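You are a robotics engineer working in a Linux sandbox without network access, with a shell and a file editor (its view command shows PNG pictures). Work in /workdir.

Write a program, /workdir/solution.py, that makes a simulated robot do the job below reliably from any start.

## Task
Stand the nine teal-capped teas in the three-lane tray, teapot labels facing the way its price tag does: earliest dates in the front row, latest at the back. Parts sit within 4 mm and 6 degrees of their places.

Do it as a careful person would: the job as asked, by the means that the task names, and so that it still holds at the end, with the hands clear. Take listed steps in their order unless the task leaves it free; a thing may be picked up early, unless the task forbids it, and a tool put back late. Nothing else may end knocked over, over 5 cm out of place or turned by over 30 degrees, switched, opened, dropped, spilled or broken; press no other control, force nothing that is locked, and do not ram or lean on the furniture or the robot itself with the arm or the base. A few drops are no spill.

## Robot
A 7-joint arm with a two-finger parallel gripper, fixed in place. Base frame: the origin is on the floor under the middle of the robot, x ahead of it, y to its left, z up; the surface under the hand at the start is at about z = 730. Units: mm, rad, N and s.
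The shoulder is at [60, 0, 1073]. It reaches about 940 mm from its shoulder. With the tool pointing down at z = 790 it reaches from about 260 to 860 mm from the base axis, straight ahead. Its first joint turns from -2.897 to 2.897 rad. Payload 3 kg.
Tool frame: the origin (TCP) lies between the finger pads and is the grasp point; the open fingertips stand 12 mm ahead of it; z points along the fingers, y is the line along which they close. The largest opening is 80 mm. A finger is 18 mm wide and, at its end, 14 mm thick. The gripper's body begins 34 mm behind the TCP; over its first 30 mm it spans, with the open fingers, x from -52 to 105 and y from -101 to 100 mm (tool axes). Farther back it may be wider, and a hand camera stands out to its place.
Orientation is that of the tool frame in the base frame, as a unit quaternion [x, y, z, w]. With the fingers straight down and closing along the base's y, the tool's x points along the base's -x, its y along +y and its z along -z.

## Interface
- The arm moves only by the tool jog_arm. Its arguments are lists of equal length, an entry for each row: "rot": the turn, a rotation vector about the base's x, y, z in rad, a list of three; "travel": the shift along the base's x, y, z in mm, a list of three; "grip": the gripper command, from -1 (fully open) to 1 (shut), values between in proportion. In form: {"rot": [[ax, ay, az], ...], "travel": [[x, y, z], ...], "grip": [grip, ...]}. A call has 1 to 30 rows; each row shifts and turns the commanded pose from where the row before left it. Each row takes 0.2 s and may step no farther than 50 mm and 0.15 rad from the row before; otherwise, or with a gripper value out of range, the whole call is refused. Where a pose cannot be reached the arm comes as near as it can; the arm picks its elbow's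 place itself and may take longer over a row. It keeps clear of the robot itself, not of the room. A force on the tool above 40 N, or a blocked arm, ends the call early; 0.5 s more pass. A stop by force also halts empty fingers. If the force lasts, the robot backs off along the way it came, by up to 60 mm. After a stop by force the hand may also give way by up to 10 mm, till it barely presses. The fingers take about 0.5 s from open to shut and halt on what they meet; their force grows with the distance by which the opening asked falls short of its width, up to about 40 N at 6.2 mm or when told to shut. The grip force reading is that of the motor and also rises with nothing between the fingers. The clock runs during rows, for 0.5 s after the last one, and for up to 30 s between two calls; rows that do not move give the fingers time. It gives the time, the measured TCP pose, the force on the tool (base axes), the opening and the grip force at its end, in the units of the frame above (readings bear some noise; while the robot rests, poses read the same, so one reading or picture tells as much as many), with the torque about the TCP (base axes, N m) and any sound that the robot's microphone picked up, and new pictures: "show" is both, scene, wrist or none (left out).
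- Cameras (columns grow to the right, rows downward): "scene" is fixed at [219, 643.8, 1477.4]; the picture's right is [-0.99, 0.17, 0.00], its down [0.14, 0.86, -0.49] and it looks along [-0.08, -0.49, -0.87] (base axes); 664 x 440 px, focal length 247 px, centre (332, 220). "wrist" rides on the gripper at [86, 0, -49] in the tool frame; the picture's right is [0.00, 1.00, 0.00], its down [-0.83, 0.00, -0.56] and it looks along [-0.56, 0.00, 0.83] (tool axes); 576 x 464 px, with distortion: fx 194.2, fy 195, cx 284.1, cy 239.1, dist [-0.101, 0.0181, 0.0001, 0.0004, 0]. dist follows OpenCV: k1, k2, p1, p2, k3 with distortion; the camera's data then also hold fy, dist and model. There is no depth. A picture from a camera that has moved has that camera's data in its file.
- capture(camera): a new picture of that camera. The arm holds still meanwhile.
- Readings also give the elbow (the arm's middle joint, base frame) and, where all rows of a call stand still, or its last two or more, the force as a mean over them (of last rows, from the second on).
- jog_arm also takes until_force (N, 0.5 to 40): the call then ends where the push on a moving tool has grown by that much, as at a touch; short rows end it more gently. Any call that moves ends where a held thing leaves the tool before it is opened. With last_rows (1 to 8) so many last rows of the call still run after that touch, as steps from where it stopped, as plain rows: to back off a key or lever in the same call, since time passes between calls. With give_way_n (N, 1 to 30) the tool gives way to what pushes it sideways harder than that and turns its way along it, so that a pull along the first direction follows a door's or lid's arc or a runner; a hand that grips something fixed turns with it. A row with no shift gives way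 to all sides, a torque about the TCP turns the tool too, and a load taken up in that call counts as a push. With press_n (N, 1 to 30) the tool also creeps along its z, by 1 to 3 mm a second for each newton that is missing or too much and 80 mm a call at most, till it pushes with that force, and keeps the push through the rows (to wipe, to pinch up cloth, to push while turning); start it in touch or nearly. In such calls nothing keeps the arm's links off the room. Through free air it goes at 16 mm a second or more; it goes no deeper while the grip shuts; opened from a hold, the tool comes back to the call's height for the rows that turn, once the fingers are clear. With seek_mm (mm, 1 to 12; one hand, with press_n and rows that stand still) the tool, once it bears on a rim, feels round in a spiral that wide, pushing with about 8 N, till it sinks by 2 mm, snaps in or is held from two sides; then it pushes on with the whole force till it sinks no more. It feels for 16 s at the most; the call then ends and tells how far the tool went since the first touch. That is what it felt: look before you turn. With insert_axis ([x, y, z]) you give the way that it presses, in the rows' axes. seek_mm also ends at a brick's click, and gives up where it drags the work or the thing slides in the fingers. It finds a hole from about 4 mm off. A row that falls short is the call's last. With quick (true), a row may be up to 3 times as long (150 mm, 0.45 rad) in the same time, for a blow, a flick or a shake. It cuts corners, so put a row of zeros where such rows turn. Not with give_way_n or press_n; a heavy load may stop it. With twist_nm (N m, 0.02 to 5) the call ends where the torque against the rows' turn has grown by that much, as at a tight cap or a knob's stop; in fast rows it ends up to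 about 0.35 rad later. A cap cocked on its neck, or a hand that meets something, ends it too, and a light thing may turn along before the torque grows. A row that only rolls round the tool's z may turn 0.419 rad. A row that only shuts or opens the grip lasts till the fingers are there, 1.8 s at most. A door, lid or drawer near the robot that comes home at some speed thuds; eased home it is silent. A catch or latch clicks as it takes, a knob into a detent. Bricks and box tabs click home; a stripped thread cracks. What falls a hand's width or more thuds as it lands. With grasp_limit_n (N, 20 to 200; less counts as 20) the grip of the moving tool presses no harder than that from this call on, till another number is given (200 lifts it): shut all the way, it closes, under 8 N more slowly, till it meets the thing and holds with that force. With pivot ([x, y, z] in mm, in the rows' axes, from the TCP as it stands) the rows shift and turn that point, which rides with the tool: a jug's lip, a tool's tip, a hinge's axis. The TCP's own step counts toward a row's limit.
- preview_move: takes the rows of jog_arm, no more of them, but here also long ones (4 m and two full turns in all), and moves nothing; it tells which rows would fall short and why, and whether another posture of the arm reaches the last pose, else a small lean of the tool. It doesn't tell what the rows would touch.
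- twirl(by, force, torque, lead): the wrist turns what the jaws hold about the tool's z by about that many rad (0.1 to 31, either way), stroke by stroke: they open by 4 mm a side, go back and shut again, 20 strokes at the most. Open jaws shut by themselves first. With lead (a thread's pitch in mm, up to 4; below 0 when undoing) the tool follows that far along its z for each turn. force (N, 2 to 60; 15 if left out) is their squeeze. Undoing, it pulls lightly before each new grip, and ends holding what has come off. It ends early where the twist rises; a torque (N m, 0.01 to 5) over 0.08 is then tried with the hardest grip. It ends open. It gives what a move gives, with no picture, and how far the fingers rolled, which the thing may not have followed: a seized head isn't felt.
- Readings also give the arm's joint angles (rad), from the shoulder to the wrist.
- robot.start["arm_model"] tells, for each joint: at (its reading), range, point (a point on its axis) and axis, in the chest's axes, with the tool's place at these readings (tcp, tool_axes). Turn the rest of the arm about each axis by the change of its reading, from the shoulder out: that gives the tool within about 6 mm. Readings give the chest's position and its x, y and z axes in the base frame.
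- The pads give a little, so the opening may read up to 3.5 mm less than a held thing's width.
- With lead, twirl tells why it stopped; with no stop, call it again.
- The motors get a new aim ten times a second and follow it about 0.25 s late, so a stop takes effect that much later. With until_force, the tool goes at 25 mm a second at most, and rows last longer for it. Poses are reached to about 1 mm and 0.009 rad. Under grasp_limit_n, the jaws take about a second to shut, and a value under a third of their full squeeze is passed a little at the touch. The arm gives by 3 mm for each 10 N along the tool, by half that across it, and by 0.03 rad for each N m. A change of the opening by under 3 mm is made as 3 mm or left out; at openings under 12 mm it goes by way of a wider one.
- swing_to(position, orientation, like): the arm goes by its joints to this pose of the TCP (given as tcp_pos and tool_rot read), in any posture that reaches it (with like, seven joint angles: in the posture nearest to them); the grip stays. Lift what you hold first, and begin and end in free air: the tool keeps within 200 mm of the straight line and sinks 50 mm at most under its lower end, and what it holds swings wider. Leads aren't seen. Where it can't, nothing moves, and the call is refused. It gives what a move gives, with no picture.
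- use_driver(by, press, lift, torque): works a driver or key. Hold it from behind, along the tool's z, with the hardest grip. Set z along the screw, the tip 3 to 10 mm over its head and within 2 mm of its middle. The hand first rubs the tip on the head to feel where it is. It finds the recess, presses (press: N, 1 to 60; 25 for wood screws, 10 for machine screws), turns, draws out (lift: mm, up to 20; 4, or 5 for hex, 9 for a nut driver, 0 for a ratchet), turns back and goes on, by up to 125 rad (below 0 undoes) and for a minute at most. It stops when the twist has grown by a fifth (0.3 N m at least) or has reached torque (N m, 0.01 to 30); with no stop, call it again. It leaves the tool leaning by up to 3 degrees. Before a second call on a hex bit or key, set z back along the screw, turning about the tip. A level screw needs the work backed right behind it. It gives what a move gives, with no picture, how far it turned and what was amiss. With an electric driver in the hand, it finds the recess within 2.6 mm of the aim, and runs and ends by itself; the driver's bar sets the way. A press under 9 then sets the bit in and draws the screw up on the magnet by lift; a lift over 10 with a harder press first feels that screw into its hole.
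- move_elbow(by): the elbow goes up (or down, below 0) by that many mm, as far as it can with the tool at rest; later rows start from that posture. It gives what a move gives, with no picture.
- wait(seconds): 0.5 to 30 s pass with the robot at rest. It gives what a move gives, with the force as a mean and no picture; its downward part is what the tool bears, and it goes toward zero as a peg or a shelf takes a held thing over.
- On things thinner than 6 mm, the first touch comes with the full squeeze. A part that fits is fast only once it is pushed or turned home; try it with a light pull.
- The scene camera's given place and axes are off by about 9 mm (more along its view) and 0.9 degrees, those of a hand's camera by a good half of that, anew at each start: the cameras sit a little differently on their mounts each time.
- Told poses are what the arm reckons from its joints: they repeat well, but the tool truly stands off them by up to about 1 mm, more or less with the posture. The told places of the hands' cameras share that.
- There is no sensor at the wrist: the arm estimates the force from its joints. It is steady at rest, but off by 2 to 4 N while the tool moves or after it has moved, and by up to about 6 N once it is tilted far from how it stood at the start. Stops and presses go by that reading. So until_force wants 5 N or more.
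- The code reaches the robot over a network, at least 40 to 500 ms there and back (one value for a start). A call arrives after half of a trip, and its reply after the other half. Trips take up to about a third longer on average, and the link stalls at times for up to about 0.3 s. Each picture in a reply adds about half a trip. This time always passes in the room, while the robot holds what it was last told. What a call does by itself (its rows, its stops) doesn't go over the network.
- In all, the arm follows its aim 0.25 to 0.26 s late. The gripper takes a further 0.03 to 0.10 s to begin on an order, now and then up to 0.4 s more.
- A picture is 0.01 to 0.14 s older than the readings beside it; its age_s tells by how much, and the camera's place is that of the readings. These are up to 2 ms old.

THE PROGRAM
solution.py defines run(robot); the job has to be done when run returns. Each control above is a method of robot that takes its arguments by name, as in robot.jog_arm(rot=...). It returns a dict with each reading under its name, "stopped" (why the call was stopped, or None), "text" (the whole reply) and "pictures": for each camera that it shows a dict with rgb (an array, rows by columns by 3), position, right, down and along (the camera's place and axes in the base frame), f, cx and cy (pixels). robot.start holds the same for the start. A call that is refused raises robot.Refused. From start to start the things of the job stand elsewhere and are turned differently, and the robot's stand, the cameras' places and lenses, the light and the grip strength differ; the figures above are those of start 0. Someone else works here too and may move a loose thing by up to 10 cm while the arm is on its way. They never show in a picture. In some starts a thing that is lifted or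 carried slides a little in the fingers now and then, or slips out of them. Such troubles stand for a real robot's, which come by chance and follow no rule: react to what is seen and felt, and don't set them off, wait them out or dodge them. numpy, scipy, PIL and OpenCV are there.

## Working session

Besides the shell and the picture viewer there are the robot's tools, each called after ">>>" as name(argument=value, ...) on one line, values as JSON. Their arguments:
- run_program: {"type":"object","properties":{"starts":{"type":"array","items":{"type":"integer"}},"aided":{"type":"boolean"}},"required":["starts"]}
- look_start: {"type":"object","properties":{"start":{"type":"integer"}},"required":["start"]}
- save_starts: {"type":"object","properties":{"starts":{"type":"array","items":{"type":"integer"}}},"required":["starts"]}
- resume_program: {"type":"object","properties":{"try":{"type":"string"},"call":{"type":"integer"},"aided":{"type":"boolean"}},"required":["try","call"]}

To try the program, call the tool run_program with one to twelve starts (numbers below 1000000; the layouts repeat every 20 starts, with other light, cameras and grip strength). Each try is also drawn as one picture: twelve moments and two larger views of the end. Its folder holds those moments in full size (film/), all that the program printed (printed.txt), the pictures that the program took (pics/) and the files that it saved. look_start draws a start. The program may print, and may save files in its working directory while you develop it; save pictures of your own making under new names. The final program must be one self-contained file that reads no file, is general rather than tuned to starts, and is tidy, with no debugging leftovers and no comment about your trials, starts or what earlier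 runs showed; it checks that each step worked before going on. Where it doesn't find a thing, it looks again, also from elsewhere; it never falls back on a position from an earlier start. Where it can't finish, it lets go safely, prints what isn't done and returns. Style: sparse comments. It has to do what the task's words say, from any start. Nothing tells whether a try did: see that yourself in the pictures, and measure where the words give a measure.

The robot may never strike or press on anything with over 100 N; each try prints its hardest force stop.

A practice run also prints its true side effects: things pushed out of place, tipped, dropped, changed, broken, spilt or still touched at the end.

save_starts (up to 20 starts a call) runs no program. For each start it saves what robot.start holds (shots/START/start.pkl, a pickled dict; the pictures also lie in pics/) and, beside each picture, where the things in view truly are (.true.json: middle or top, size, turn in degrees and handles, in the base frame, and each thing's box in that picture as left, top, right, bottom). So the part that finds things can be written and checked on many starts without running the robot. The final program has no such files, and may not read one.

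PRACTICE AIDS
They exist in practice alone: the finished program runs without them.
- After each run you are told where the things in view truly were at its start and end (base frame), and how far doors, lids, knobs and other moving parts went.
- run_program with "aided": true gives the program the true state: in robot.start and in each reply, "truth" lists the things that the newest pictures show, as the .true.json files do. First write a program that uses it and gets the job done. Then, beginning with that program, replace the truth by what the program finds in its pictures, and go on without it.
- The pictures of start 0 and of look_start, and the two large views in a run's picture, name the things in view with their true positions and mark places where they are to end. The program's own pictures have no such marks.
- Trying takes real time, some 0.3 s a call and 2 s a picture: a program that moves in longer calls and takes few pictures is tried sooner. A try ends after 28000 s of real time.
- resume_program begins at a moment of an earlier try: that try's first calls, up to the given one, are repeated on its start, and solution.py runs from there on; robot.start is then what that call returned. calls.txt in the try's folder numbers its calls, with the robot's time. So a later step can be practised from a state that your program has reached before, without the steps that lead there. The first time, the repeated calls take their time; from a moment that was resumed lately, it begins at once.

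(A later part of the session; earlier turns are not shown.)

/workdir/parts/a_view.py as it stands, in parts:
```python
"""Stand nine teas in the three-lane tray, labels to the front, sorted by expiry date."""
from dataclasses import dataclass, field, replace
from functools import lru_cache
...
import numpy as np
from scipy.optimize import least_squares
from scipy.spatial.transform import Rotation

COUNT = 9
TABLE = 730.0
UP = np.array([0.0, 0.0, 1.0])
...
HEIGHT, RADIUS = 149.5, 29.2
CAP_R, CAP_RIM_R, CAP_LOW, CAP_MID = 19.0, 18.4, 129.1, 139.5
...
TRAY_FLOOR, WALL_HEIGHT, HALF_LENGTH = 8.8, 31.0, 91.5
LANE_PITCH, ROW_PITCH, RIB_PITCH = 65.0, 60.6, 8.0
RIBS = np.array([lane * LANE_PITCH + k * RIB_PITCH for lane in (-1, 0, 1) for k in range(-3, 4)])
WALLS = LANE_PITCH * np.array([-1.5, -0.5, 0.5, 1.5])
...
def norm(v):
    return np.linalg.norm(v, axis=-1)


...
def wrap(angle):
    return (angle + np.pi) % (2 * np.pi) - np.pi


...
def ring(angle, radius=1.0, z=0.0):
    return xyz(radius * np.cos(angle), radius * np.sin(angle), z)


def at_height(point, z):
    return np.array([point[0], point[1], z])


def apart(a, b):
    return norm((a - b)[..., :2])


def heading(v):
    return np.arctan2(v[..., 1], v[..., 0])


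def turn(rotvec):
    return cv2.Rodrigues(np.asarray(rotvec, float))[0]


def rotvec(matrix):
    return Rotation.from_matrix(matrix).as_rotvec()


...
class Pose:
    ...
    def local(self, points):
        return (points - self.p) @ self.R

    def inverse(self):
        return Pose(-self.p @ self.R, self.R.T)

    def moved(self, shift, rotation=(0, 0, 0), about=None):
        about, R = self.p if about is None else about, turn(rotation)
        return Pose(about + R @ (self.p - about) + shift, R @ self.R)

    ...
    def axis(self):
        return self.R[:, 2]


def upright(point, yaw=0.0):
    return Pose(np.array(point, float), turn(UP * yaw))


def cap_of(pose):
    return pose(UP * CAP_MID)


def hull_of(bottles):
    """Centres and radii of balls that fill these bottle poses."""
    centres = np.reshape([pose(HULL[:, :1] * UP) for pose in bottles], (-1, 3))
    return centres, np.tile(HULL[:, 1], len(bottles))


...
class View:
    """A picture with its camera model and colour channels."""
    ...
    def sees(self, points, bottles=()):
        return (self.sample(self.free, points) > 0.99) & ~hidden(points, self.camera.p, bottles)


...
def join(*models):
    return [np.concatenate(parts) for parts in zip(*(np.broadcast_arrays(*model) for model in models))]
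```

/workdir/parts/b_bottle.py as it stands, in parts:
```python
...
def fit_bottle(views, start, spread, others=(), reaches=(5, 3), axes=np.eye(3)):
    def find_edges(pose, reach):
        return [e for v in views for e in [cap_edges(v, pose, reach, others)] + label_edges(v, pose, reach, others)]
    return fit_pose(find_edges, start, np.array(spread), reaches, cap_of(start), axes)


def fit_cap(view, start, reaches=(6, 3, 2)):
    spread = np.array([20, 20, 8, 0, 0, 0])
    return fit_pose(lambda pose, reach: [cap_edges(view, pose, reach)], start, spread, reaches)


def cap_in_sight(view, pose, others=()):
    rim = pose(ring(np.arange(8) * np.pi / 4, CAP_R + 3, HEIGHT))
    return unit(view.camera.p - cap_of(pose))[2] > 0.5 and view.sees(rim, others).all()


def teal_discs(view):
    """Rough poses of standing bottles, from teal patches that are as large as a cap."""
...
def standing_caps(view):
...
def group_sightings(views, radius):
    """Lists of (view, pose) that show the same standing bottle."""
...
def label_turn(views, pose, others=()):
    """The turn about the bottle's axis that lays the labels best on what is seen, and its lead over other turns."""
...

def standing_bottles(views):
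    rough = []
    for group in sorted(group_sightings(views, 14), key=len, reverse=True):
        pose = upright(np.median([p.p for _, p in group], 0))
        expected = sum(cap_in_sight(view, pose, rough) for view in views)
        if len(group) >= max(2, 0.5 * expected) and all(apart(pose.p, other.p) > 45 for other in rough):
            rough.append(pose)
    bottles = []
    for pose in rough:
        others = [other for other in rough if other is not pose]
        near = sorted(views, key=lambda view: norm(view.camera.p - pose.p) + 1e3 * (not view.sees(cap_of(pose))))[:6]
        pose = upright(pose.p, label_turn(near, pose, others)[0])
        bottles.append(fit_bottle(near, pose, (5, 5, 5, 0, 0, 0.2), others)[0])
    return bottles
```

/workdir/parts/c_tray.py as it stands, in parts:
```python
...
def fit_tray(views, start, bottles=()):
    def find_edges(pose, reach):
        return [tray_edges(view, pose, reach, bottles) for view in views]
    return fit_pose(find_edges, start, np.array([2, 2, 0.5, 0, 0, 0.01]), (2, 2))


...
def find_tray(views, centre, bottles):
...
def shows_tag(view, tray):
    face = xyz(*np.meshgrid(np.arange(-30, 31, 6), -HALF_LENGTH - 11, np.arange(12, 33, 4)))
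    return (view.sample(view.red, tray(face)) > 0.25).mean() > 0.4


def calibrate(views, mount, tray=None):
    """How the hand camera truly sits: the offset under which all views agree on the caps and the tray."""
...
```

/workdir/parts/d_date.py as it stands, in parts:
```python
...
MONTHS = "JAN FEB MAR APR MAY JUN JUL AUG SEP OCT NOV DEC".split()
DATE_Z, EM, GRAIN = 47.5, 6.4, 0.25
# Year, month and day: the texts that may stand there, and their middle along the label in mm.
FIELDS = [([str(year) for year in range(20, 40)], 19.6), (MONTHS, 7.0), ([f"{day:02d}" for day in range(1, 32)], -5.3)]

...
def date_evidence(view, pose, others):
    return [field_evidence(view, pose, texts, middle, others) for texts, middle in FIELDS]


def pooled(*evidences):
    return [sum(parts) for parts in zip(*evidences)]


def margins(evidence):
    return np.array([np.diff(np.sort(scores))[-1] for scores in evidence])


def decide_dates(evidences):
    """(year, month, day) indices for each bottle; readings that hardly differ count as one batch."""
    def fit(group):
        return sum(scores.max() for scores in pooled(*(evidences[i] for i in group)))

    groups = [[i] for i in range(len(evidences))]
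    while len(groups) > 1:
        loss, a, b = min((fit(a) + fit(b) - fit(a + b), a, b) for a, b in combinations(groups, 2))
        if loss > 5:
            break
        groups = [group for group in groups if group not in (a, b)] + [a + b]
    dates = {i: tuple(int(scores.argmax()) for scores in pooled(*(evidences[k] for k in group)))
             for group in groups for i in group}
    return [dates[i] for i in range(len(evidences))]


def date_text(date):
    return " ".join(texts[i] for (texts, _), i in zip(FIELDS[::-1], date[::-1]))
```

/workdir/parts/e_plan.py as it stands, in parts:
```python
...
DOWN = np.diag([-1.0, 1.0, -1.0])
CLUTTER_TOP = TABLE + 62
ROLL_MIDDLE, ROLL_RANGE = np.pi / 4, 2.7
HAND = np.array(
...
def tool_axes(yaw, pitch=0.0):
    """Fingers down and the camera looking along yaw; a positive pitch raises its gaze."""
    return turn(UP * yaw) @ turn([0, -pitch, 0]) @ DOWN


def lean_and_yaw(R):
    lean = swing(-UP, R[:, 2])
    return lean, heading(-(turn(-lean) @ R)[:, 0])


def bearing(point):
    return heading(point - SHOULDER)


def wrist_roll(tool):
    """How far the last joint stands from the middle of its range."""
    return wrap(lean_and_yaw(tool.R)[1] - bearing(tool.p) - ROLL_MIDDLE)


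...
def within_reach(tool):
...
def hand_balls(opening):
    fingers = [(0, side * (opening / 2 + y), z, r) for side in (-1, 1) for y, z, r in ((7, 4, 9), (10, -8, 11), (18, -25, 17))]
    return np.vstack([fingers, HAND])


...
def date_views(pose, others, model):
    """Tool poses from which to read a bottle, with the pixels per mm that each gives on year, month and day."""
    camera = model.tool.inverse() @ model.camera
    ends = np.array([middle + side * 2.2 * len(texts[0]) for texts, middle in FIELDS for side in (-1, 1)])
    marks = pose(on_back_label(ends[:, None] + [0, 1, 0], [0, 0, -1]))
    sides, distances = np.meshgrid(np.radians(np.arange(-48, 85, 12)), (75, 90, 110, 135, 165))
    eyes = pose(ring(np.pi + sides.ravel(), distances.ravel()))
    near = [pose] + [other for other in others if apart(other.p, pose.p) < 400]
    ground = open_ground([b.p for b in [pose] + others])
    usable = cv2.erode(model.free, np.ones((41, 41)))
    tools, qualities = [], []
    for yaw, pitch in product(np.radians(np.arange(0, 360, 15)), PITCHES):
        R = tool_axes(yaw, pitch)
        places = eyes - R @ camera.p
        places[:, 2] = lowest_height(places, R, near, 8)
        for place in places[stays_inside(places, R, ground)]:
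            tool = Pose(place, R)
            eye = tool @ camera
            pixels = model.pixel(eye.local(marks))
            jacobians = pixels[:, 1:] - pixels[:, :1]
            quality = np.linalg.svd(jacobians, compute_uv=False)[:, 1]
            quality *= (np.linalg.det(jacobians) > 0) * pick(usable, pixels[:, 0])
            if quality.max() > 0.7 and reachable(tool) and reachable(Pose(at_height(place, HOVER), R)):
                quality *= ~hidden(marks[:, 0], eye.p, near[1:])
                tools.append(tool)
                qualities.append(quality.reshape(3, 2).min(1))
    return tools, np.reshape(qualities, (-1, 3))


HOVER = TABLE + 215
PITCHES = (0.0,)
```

```bash
cd /workdir && python - <<'E'
s=open('parts/a_view.py').read()
s=s.replace("from dataclasses import dataclass, field, replace","from dataclasses import dataclass")
s=s.replace("from scipy.optimize import least_squares\n","from scipy.optimize import least_squares, linear_sum_assignment\nfrom scipy.sparse.csgraph import dijkstra\n")
s=s.replace("65.0, 60.6, 8.0","65.0, 60.4, 8.0")
open('parts/a_view.py','w').write(s)

s=open('parts/b_bottle.py').read()
a=s.index('def standing_bottles')
s=s[:a]+'''def measure_bottle(views, pose, others, turn_known=True):
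    twist, lead = label_turn(views, pose, others)
    start = upright(pose.p, pose.yaw + (twist if lead > 1.3 or not turn_known else 0))
    return fit_bottle(views, start, (4, 4, 4, 0, 0, 0.08), others)


def standing_bottles(views, known=()):
    rough = []
    for group in sorted(group_sightings(views, 14), key=len, reverse=True):
        pose = upright(np.median([p.p for _, p in group], 0))
        expected = sum(cap_in_sight(view, pose, rough) for view in views)
        if len(group) >= max(2, 0.5 * expected) and all(apart(pose.p, other.p) > 45 for other in rough):
            rough.append(pose)
    bottles = []
    for pose in rough:
        near = sorted(views, key=lambda view: norm(view.camera.p - pose.p) + 1e3 * (not view.sees(cap_of(pose))))[:6]
        yaws = [old.yaw for old in known if apart(old.p, pose.p) < 8]
        start = upright(pose.p, yaws[0] if yaws else 0.0)
        bottles.append(measure_bottle(near, start, [other for other in rough if other is not pose], bool(yaws))[0])
    return bottles


'''
open('parts/b_bottle.py','w').write(s)

s=open('parts/d_date.py').read()
s=s.replace("47.5, 6.4, 0.25","47.1, 6.15, 0.25").replace("range(20, 40)], 19.6), (MONTHS, 7.0)","range(24, 34)], 18.8), (MONTHS, 6.8)").replace("-5.3)]","-4.8)]")
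a=s.index('def decide_dates');b=s.index('def date_text')
s=s[:a]+'''def decide_field(scores):
    """The index of the text on each bottle; readings that hardly differ count as the same."""
    def fit(group):
        return scores[group].sum(0).max()

    groups = [[i] for i in range(len(scores))]
    while len(groups) > 1:
        loss, a, b = min((fit(a) + fit(b) - fit(a + b), a, b) for a, b in combinations(groups, 2))
        if loss > 3:
            break
        groups = [group for group in groups if group not in (a, b)] + [a + b]
    return [int(scores[group].sum(0).argmax()) for i in range(len(scores)) for group in groups if i in group]


def decide_dates(evidences):
    return list(zip(*(decide_field(np.array(scores)) for scores in zip(*evidences))))


'''+s[b:]
open('parts/d_date.py','w').write(s)

s=open('parts/e_plan.py').read()
s=s.replace('''HOVER = TABLE + 215
PITCHES = (0.0,)''','''def finger_room(tool, bottles):
    balls, (centres, radii) = hand_balls(OPENING), hull_of(bottles)
    return (norm(tool(balls[:, :3])[:, None] - centres) - balls[:, 3:] - radii).min(initial=np.inf)


def choose_grasp(start, goal, others):
    """The tool's pose in the bottle's frame that suits both ends of a move."""
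    def merit(grasp):
        ends = start @ grasp, goal @ grasp
        roll = max(abs(wrist_roll(tool)) for tool in ends)
        return min(10, *(finger_room(tool, others) for tool in ends)) - roll - 100 * (roll > ROLL_RANGE - 0.15)

    return max((Pose(UP * GRASP_Z, tool_axes(yaw)) for yaw in np.radians(np.arange(0, 360, 5))), key=merit)


def stand_off(place, others):
    """The place, eased away from close neighbours."""
    for other in others:
        place = place + ring(heading(place - other.p), np.clip(2 * RADIUS + 7 - apart(place, other.p), 0, 6))
    return place


def low_route(start, goal, others, tray):
    """Corners of the shortest way between the other bottles, over the strip of cases and tray; None if shut in."""
    clear = 2 * RADIUS + 11
    posts = np.reshape([other(UP * z)[:2] for other in others for z in (25, 75, 125)], (-1, 2))
    around = (np.unique(posts.round(), axis=0)[:, None] + ring(np.arange(12) * np.pi / 6, clear + 6)[:, :2]).reshape(-1, 2)
    around = around[np.abs((around - tray.p[:2]) @ tray.R[:2, 1]) < 110]
    nodes = np.vstack([start[:2], goal[:2], around])
    spans, offsets = nodes - nodes[:, None], posts - nodes[:, None]
    share = np.clip(np.einsum("abi,api->abp", spans, offsets) / (norm(spans)[..., None] ** 2 + 1e-9), 0, 1)
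    passing = norm(offsets[:, None] - share[..., None] * spans[:, :, None])
    allowed = np.full(offsets.shape[:2], clear)
    allowed[:2] = np.minimum(clear, norm(offsets[:2]) - 0.1)
    free = (passing >= np.minimum(allowed, allowed[:, None])).all(-1)
    lengths, onward = dijkstra((norm(spans) + 10) * free, indices=1, return_predecessors=True)
    if lengths[0] > apart(start, goal) + 200:
        return None
    way = [onward[0]]
    while way[-1] != 1:
        way.append(onward[way[-1]])
    return list(nodes[way[:-1]])


def rows_between(start, goal, via, step):
    """Poses from start to goal, easing in and out, that turn the wrist the way its range allows."""
    (lean, yaw), goal_lean = lean_and_yaw(start.R), lean_and_yaw(goal.R)[0]
    twist = wrap(bearing(goal.p) - bearing(start.p)) + wrist_roll(goal) - wrist_roll(start)
    corners = np.array([start.p, *via, goal.p])
    covered = np.r_[0, np.cumsum(norm(np.diff(corners, axis=0)) + 1e-9)]
    count = int(np.ceil(max(covered[-1] / step, (abs(twist) + norm(goal_lean - lean)) / 0.14)))
    shares = np.cumsum([0.3, 0.7] + [1] * (count - 2) + [0.7, 0.3] if count > 1 else [0.5, 0.5]) / count
    return [Pose(np.array([np.interp(s * covered[-1], covered, c) for c in corners.T]),
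                 turn(lean + s * (goal_lean - lean)) @ tool_axes(yaw + s * twist)) for s in shares]

''')
s=s.replace("product(np.radians(np.arange(0, 360, 15)), PITCHES)","product(np.radians(np.arange(0, 360, 15)), (0.0, 0.3))")
s=s.replace("CLUTTER_TOP = TABLE + 62\n","CLUTTER_TOP, CARRY_FOOT, HOVER, SURVEY = TABLE + 62, TABLE + 57, TABLE + 235, TABLE + 275\nGRASP_Z, OPENING = 139.0, 58.0\n")
open('parts/e_plan.py','w').write(s)
E
cat > parts/f_arm.py <<'E'
# ---------------------------------------------------------------- the arm

class Disturbed(Exception):
    """A step did not go as planned: the scene has to be looked at anew."""


class Arm:
    def __init__(self, robot):
        self.robot, self.state, self.grip = robot, robot.start, -1.0
        self.aim = self.tool

    @property
    def tool(self):
        return Pose(np.array(self.state["tcp_pos"], float), Rotation.from_quat(self.state["tool_rot"]).as_matrix())

    @property
    def opening(self):
        return self.state["opening"]

    @property
    def holding(self):
        return self.grip == 1 and abs(self.opening - 2 * CAP_R) < 8

    def set_opening(self, opening):
        self.grip = 1 - opening / 40
        self.state = self.robot.jog_arm(rot=[[0, 0, 0]] * 2, travel=[[0, 0, 0]] * 2, grip=[self.grip] * 2)

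    def glide(self, goal, via=(), step=30.0, **limits):
        """Move in straight lines; tells whether the tool arrived."""
        path = [self.aim] + rows_between(self.aim, goal, via, step) + [goal]
        for first in range(0, len(path) - 1, 30):
            rows = list(zip(path[first:first + 30], path[first + 1:]))
            self.state = self.robot.jog_arm(rot=[rotvec(b.R @ a.R.T).tolist() for a, b in rows],
                                            travel=[(b.p - a.p).tolist() for a, b in rows],
                                            grip=[self.grip] * len(rows), **limits)
            self.aim = rows[-1][1]
            DEBUG('glide', self.aim.p.round(1), (self.tool.p - self.aim.p).round(1), rotvec(self.tool.R @ self.aim.R.T).round(3))
            if self.state["stopped"] or norm(self.tool.p - self.aim.p) > 6:
                self.aim = self.tool
                return False
        return True

    def move(self, goal, via=(), step=30.0, **limits):
        if not self.glide(goal, via, step, **limits):
            raise Disturbed(self.state["stopped"] or "a place is out of reach")

    def rise(self):
        if self.tool.p[2] < HOVER - 3:
            self.glide(Pose(at_height(self.aim.p, HOVER), self.aim.R))

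    def travel(self, goal):
        """Take the empty hand over everything to a pose at hovering height or above, with the elbow up."""
        self.rise()
        posture = [bearing(goal.p), 0.1, 0.0, 2.2, 0.0, 0.8, -wrist_roll(goal) - ROLL_MIDDLE]
        try:
            self.state = self.robot.swing_to(position=goal.p.tolist(), like=[float(q) for q in posture],
                                             orientation=Rotation.from_matrix(goal.R).as_quat().tolist())
        except self.robot.Refused:
            return self.move(goal, step=45.0)
        self.aim = goal if not self.state["stopped"] and norm(self.tool.p - goal.p) < 10 else self.tool
        if self.state["stopped"]:
            raise Disturbed(self.state["stopped"])
        self.move(goal)


E
cat > parts/g_job.py <<'E'
# ---------------------------------------------------------------- the job

SLOTS = [(lane, row) for lane in (0, -1, 1) for row in (0, 1, -1)]
SURE = np.array([1.0, 6.0, 1.0])


class Bottle:
    def __init__(self, pose):
        self.pose = pose
        self.evidence = [np.zeros(len(texts)) for texts, _ in FIELDS]
        self.readings = self.placings = 0

    @property
    def dated(self):
        lead = margins(self.evidence)
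        return (lead >= SURE).all() or (self.readings >= 2 and lead[1] >= SURE[1]) or (self.readings >= 4 and lead[1] > 1)


def cluster_centres(points):
    points, centres = np.reshape(points, (-1, 3)), []
    while len(points):
        near = apart(points, points[apart(points, points.mean(0)).argmax()]) < 250
        centres.append(points[near].mean(0))
        points = points[~near]
    return sorted(centres, key=bearing)


def matches(a, b, shift, degrees):
    return apart(a.p, b.p) < shift and norm(rotvec(a.R @ b.R.T)) < np.radians(degrees)


class Job:
    def __init__(self, robot):
        self.robot, self.arm = robot, Arm(robot)
        self.mount = np.zeros(6)
        self.tray = self.view = self.held = None
        self.bottles, self.vacated = [], []

    def poses(self, but=None):
        return [bottle.pose for bottle in self.bottles if bottle is not but]

    # Looking

    def look(self):
        picture = self.robot.capture(camera="wrist")["pictures"]["wrist"]
        self.view = View(picture, self.mount, self.arm.tool, self.arm.opening)
        return self.view

    def look_from(self, place, yaw, pitch=0.0):
        roll = wrist_roll(Pose(place, tool_axes(yaw)))
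        yaw += np.clip(roll, -ROLL_RANGE, ROLL_RANGE) - roll
        self.arm.travel(within_reach(Pose(place, tool_axes(yaw, pitch))))
        return self.look()

    def look_around(self, spot, offset=0.0, height=SURVEY):
        return [self.look_from(at_height(spot, height), bearing(spot) + ROLL_MIDDLE + offset + roll, -0.1)
                for roll in (-2.1, 0.0, 2.1)]

    def caps_in_scene(self):
        scene = View(self.robot.capture(camera="scene")["pictures"]["scene"], np.zeros(6))
        return [pose.p for pose in teal_discs(scene) if 250 < norm(pose.p[:2]) < 980]

    def locate_tray(self, views, spot, offset):
        for shift in [np.zeros(3), *ring(offset + np.arange(4) * np.pi / 2, 120)]:
            views += self.look_around(spot + shift, offset, HOVER)
            views.append(self.look_from(at_height(spot + shift, HOVER), bearing(spot) + offset, -0.4))
            if self.tray is None:
                self.mount = calibrate(views, self.mount)
            bottles = standing_bottles(views)
            tray = find_tray(views[-4:], spot + shift, bottles)
            if tray is None:
                continue
            for end in sorted((tray, tray.moved(0, UP * np.pi)), key=lambda end: -end.R[:, 1] @ end.p):
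                views.append(self.look_from(at_height(end([0, -95, 0]), HOVER), end.yaw + np.pi / 2))
                if shows_tag(views[-1], end):
                    self.mount = calibrate(views, self.mount, end)
                    return fit_tray(views, end, bottles)[0]
        raise Disturbed("the tray with its price tag was not found")

    def survey(self, offset):
        """Find the tray and all bottles."""
        self.arm.rise()
        self.arm.set_opening(80)
        spots = cluster_centres([pose.p for pose in self.poses()] or self.caps_in_scene())
        if len(spots) < 2 and self.tray is None:
            here = self.arm.tool.p
            sighted = [pose.p for view in self.look_around(here, offset, SURVEY + 100) for pose in standing_caps(view)]
            self.look_from(ring(bearing(here) - offset, 330, SURVEY + 100), bearing(here))
            spots = cluster_centres(sighted + self.caps_in_scene()) or [here]
        views = [view for spot in spots for view in self.look_around(spot, offset)]
        if self.tray is None:
            self.tray = self.locate_tray(views, np.mean(spots, 0), offset)
        found = standing_bottles(views, self.poses())
        if len(found) < COUNT:
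            hints = [pose.p for view in views for pose in standing_caps(view)] + self.caps_in_scene()
            for spot in cluster_centres([p for p in hints if all(apart(p, pose.p) > 45 for pose in found)]):
                views += self.look_around(spot, offset + 0.5)
            found = standing_bottles(views, self.poses())
        DEBUG('found', found, self.tray)
        if len(found) != COUNT:
            raise Disturbed(f"{len(found)} teas were found instead of {COUNT}")
        self.adopt(found)

    def adopt(self, found):
        """Keep what is known of each bottle whose identity is certain."""
        kept, strays = [], []
        for pose in found:
            same = [bottle for bottle in self.bottles if matches(bottle.pose, pose, 15, 20)]
            if len(same) == 1:
                same[0].pose = pose
                kept += same
            else:
                strays.append(pose)
        missed = [bottle for bottle in self.bottles if bottle not in kept]
        if len(missed) == len(strays) == 1:
            missed[0].pose = strays[0]
        else:
            self.bottles = kept + [Bottle(pose) for pose in strays]

    def confirm(self, bottle):
        """Check on a new picture that the bottles under the hand stand as known, and measure this one."""
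        view = self.look()
        caps = standing_caps(view)
        for other in self.bottles:
            if apart(other.pose.p, view.camera.p) < 170 and cap_in_sight(view, other.pose, self.poses(other)):
                pose, support = fit_cap(view, other.pose)
                if support < 0.5 or apart(pose.p, other.pose.p) > 8:
                    raise Disturbed("a tea is not where it was")
        if any(all(apart(cap.p, pose.p) > 25 for pose in self.poses()) for cap in caps):
            raise Disturbed("a tea stands in a new place")
        if cap_in_sight(view, bottle.pose, self.poses(bottle)):
            pose, support = measure_bottle([view], bottle.pose, self.poses(bottle))
            DEBUG('confirm', [pose], support, (pose.p - bottle.pose.p).round(1), np.degrees(wrap(pose.yaw - bottle.pose.yaw)).round(1))
            if support < 0.4 or not matches(pose, bottle.pose, 8, 15):
                raise Disturbed("a tea does not stand as it did")
            bottle.pose = pose

    # Reading

    def read(self, bottle):
        others = self.poses(bottle)
        tools, qualities = date_views(bottle.pose, others, self.view)
        DEBUG('read', self.bottles.index(bottle), qualities.max(0, initial=0).round(2))
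        if bottle.readings or qualities.max(0, initial=0).min() < 1.05:
            self.carry(bottle, self.reading_pose(bottle))
            self.arm.set_opening(80)
            tools, qualities = date_views(bottle.pose, others, self.look())
        bottle.readings += 1
        for _ in range(min(3, len(tools))):
            wanted = 0.15 + (margins(bottle.evidence) < SURE) * [1, 2, 1]
            best = np.argmax(np.clip(qualities, 0.7, 1.7) @ wanted)
            tool = tools[best]
            DEBUG('view', qualities[best].round(2))
            qualities[[matches(tool, other, 15, 20) for other in tools]] = 0
            self.arm.travel(Pose(at_height(tool.p, HOVER), tool.R))
            self.confirm(bottle)
            self.arm.move(tool, step=15.0)
            view = self.look()
            pose, support = fit_bottle([view], bottle.pose, (2, 2, 2, 0, 0, 0.04), others)
            DEBUG('low', [pose], support)
            if support > 0.4:
                bottle.evidence = pooled(bottle.evidence, date_evidence(view, pose, others))
            DEBUG('margins', margins(bottle.evidence).round(1))
            if bottle.dated:
                break

    def reading_pose(self, bottle):
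        """A pose in which the bottle shows its date to the camera."""
        def merit(pose):
            best = date_views(pose, self.poses(bottle), self.view)[1].max(0, initial=0)
            return min(best.min(), 1.5) - 0.03 * abs(wrap(pose.yaw - bottle.pose.yaw))

        place = self.free_place(bottle) if self.over_tray(bottle.pose.p) else bottle.pose.p
        return max((upright(place, bottle.pose.yaw + k * np.pi / 4) for k in range(1, 8)), key=merit)

    def over_tray(self, point):
        return (np.abs(self.tray.local(point)[:2]) < [WALLS[-1], HALF_LENGTH]).all()

    def free_place(self, bottle):
        places = [p for p in self.vacated if all(apart(p, pose.p) > 75 for pose in self.poses())]
        return min(places, key=lambda p: apart(p, bottle.pose.p), default=bottle.pose.p)

    # Handling

    def in_hand(self, bottle):
        """Measure where the held bottle is and how it sits in the fingers."""
        if not self.arm.holding:
            raise Disturbed("a tea slipped out of the fingers")
        view, others = self.look(), self.poses(bottle)
        pose, support = fit_bottle([view], view.tool @ self.held, (4, 0.7, 6, 0.02, 0.15, 0.15), others, (10, 5, 3), view.tool.R)
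        DEBUG('in_hand', [pose], support, view.tool.local(pose(UP * GRASP_Z)).round(1), np.degrees(rotvec(view.tool.R.T @ pose.R @ self.held.R.T)).round(1))
        if support < 0.4:
            raise Disturbed("the held tea was not recognised")
        self.held, bottle.pose = view.tool.inverse() @ pose, pose
        return pose

    def tool_for(self, pose):
        return pose @ self.held.inverse()

    def pick_up(self, bottle, goal):
        grasp = choose_grasp(bottle.pose, goal, self.poses(bottle))
        tool = bottle.pose @ grasp
        self.arm.travel(Pose(at_height(tool.p, HOVER), tool.R))
        self.arm.set_opening(OPENING)
        self.arm.move(tool.moved(UP * 50))
        self.confirm(bottle)
        self.arm.move(bottle.pose @ grasp, step=12.0)
        self.arm.set_opening(0)
        if not self.arm.holding:
            raise Disturbed("the fingers missed a cap")
        self.held = grasp.inverse()

    def carry(self, bottle, goal):
        self.pick_up(bottle, goal)
        start, others = bottle.pose, self.poses(bottle)
        if apart(start.p, goal.p) < 10:
            self.arm.move(self.arm.aim.moved(UP * 6), step=5.0)
            self.arm.move(self.tool_for(upright(start.p + UP * 6, goal.yaw)))
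        else:
            self.arm.move(self.arm.aim.moved(UP * (CARRY_FOOT - start.p[2])), step=15.0)
            self.in_hand(bottle)
            others += [cap for cap in standing_caps(self.view) if all(apart(cap.p, p.p) > 10 for p in self.poses())]
            above = upright(at_height(stand_off(goal.p, others), CARRY_FOOT), goal.yaw)
            end, corners = self.tool_for(above), low_route(start.p, above.p, others, self.tray)
            DEBUG('route', corners)
            if corners is None:
                for tool in (self.arm.aim, end):
                    high = within_reach(Pose(at_height(tool.p, TABLE + 30 + HEIGHT + GRASP_Z), tool.R))
                    self.arm.move(high)
                self.arm.move(end, step=15.0)
            else:
                self.arm.move(end, [at_height(corner, end.p[2]) for corner in corners], step=25.0)
            if not self.over_tray(start.p):
                self.vacated.append(start.p)
        self.set_down(bottle, goal)

    def set_down(self, bottle, goal):
        pose = self.in_hand(bottle)
        for attempt in range(4):
            height = max(pose.p[2], goal.p[2]) + 4 * (attempt > 0)
            wanted, tool = self.tool_for(Pose(at_height(goal.p, height), goal.R)), self.arm.tool
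            self.arm.move(self.arm.aim.moved(wanted.p - tool.p, rotvec(wanted.R @ tool.R.T)), step=5.0)
            self.arm.glide(self.arm.aim.moved(UP * (goal.p[2] - 3 - height)), step=4.0, until_force=6 + attempt)
            pose = self.in_hand(bottle)
            DEBUG('touch', (pose.p - goal.p).round(1), np.degrees(rotvec(pose.R @ goal.R.T)).round(1))
            if abs(pose.p[2] - goal.p[2]) < 3 and matches(pose, goal, 1.3 + 0.7 * attempt, 2 + attempt):
                break
        else:
            raise Disturbed("a tea would not go into its place")
        self.arm.set_opening(OPENING)
        self.held, bottle.pose = None, upright(pose.p, pose.yaw)
        self.arm.move(self.arm.aim.moved(UP * 50), step=15.0)
        self.confirm(bottle)

    def let_go(self):
        """Lower whatever is held until it rests, open the fingers and take the hand clear."""
        if self.arm.holding:
            self.arm.glide(Pose(at_height(self.arm.aim.p, TABLE + GRASP_Z - 5), self.arm.aim.R), step=4.0, until_force=8)
        if self.arm.opening < OPENING - 3 or self.arm.grip == 1:
            self.arm.set_opening(min(max(OPENING, self.arm.opening + 15), 80))
        self.held = None
        self.arm.rise()

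    # Deciding

    def assignment(self):
        """(bottle, its pose in the tray) in the order of filling."""
        dates = decide_dates([bottle.evidence for bottle in self.bottles])
        rows = {row: sorted(dates)[3 * row + 3:3 * row + 6] for row in (-1, 0, 1)}
        goals = [self.tray @ upright((lane * LANE_PITCH, row * ROW_PITCH - 0.3, 0), -np.pi / 2) for lane, row in SLOTS]
        gaps = np.array([[apart(goal.p, pose.p) for pose in self.poses()] for goal in goals])
        wrong = np.array([[date not in rows[row] for date in dates] for _, row in SLOTS])
        chosen = linear_sum_assignment(gaps ** 2 + 1e7 * (gaps > 20) + 1e9 * wrong)[1]
        DEBUG('assign', [date_text(dates[i]) for i in chosen], chosen)
        return [(self.bottles[i], goal) for i, goal in zip(chosen, goals)]

    def misplaced(self):
        return [(bottle, goal) for bottle, goal in self.assignment()
                if not matches(bottle.pose, goal, *((2.5, 3.5) if bottle.placings < 3 else (4, 6)))]

    def fill_tray(self):
        for bottle in sorted(self.bottles, key=lambda bottle: bearing(bottle.pose.p)):
            while not bottle.dated:
                if bottle.readings >= 5:
                    raise Disturbed("a date could not be read")
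                self.read(bottle)
        for _ in range(3 * COUNT):
            moves = self.misplaced()
            if not moves:
                return
            blockers = [[other for other, _ in moves if other is not bottle and apart(other.pose.p, goal.p) < 2 * RADIUS]
                        for bottle, goal in moves]
            if all(blockers):
                bottle = blockers[0][0]
                self.carry(bottle, Pose(self.free_place(bottle), bottle.pose.R))
            else:
                bottle, goal = moves[blockers.index([])]
                self.carry(bottle, goal)
                bottle.placings += 1

    def work(self):
        """Gives what is left undone, or None."""
        trouble = None
        for attempt in range(14):
            try:
                self.survey(0.5 * np.sin(2.4 * attempt))
                if all(bottle.dated for bottle in self.bottles) and not self.misplaced():
                    return None
                trouble = "some teas are not in their places"
                self.fill_tray()
            except (Disturbed, self.robot.Refused) as error:
                trouble = str(error)
                print("Looking again:", trouble)
                DEBUG('TROUBLE', trouble)
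                self.let_go()
        return trouble


def run(robot):
    job = Job(robot)
    try:
        trouble = job.work()
    finally:
        job.let_go()
    print(f"Not done: {trouble}." if trouble else "All nine teas stand in the tray, earliest dates in front.")
E
cat > dev/hook.py <<'E'


import pickle, time
np.set_printoptions(suppress=True, precision=4, linewidth=250)
_log = open('log.txt', 'w'); _S = {'n': 0, 'truth': [], 'old': {}}
def _truth_poses():
    return [(np.array(t['centre']), t) for t in _S['truth'] if t['name'] == 'teal-capped tea bottle']
def _fmt(x):
    if isinstance(x, list) and x and isinstance(x[0], Pose):
        out = []
        for p in x:
            c = p(UP * 73); T = _truth_poses(); s = f'<{c.round(1)} yaw {np.degrees(wrap(p.yaw + np.pi / 2)):.1f} tilt {np.degrees(np.arccos(min(1, p.axis[2]))):.1f}'
            if T:
                tc, t = min(T, key=lambda t: norm(t[0] - c)); s += f' ERR {(c - tc).round(1)} {np.degrees(wrap(p.yaw + np.pi / 2 - np.radians(t["yaw"]))):.1f} t{t["tilt"]}'
            out.append(s + '>')
        return '\n      '.join(out)
    if isinstance(x, Pose): return f'<{x.p.round(1)} {np.degrees(x.yaw):.2f}>'
    if isinstance(x, float): return f'{x:.2f}'
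    return str(x)
def DEBUG(*a):
    print('  #', *map(_fmt, a), file=_log, flush=True)
class _Spy:
    def __init__(s, r): s._r = r; s.start = r.start; s.Refused = r.Refused; s.last = r.start; s.k = 0
    def __getattr__(s, name):
        def call(**k):
            s.k += 1
            try: r = getattr(s._r, name)(**k)
            except s.Refused as e:
                print(s.k, name, 'REFUSED', e, file=_log, flush=True); raise
            if name == 'capture':
                _S['n'] += 1; _S['truth'] = r.get('truth', [])
                pickle.dump((s.last, r), open(f'{_S["n"]:03d}{k["camera"][0]}.pkl', 'wb'))
                news = []
                for t in _S['truth']:
                    if 'centre' not in t or 'cap' in t['name'].split(): continue
                    old = _S['old'].setdefault(t['name'], [])
                    if not any(norm(np.array(t['centre']) - o) < 4 for o in old):
                        old.append(np.array(t['centre'])); news.append((t['name'], t['centre'], t.get('yaw'), t.get('tilt')))
                print(s.k, 'PIC', _S['n'], k['camera'], news if _S['n'] > 11 else '', f'cpu {time.process_time():.0f}', file=_log, flush=True)
            elif 'tcp_pos' in r:
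                s.last = r
                print(s.k, name, r['clock'], r['tcp_pos'], np.round(r['joint angles'], 2), r['contact_force'], r['opening'], (r['stopped'] or '')[:70], file=_log, flush=True)
            return r
        return call
_run = run
def run(robot):
    _run(_Spy(robot))
E
cat > dev/build.sh <<'E'
#!/bin/bash
cd /workdir
if [ "$1" = final ]; then cat parts/*.py | grep -v '^ *DEBUG(' > solution.py; else cat parts/*.py dev/hook.py $2 > solution.py; fi
python -m py_compile solution.py && wc -l solution.py
E
chmod +x dev/build.sh; dev/build.sh
```

```text
1234 solution.py
```

>>> run_program(starts=[9], aided=true)

```text
start 9: the program ran to its end; ended at 625 s after 350 calls; force stops 0; side effects: none; picture: runs/007_start9/film.png
truly, at the start (base frame, mm): teal-capped tea bottle middle [174.0, 557.0, 807.0], turned 159.0 degrees; teal-capped tea bottle middle [242.0, 498.0, 807.0], turned 34.0 degrees; teal-capped tea bottle middle [311.0, 438.0, 807.0], turned 119.0 degrees; teal-capped tea bottle middle [150.0, 461.0, 807.0], turned -161.0 degrees; teal-capped tea bottle middle [219.0, 402.0, 807.0], turned 144.0 degrees; teal-capped tea bottle middle [657.0, 130.0, 807.0], turned 158.0 degrees; teal-capped tea bottle middle [759.0, 1.0, 807.0], turned -27.0 degrees; teal-capped tea bottle middle [670.0, -28.0, 807.0], turned 118.0 degrees; teal-capped tea bottle middle [608.0, 51.0, 807.0], turned 58.0 degrees; teal bottle cap middle [219.0, 402.0, 875.0], turned 144.0 degrees; teal bottle cap middle [311.0, 438.0, 875.0], turned 119.0 degrees; teal bottle cap middle [150.0, 461.0, 875.0], turned -161.0 degrees; teal bottle cap middle [242.0, 498.0, 875.0], turned 34.0 degrees; teal bottle cap middle [174.0, 557.0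, 875.0], turned 159.0 degrees; shallow tea case middle [214.0, 465.0, 743.0], turned -41.0 degrees; three-lane tray middle [435.0, 265.0, 753.0], turned -45.0 degrees
truly, at the end (base frame, mm): teal-capped tea bottle middle [433.0, 355.0, 812.0], turned -45.0 degrees; teal-capped tea bottle middle [350.0, 271.0, 812.0], turned -46.0 degrees; teal-capped tea bottle middle [438.0, 266.0, 812.0], turned -45.0 degrees; teal-capped tea bottle middle [391.0, 314.0, 812.0], turned -46.0 degrees; teal-capped tea bottle middle [480.0, 310.0, 812.0], turned -45.0 degrees; teal-capped tea bottle middle [395.0, 224.0, 812.0], turned -45.0 degrees; teal-capped tea bottle middle [525.0, 264.0, 812.0], turned -45.0 degrees; teal-capped tea bottle middle [441.0, 179.0, 812.0], turned -45.0 degrees; teal-capped tea bottle middle [483.0, 221.0, 812.0], turned -45.0 degrees; teal bottle cap middle [438.0, 266.0, 881.0], turned -45.0 degrees; teal bottle cap middle [480.0, 310.0, 881.0], turned -45.0 degrees; teal bottle cap middle [395.0, 224.0, 881.0], turned -45.0 degrees; teal bottle cap middle [483.0, 221.0, 881.0], turned -45.0 degrees; teal bottle cap middle [391.0, 314.0, 881.0], turned -46.0 degrees; teal bottle cap middle [525.0, 264.0, 881.0], turned -45.0 degrees; teal bottle cap middle [441.0, 179.0, 881.0], turned -45.0 degrees
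All nine teas stand in the tray, earliest dates in front.
```

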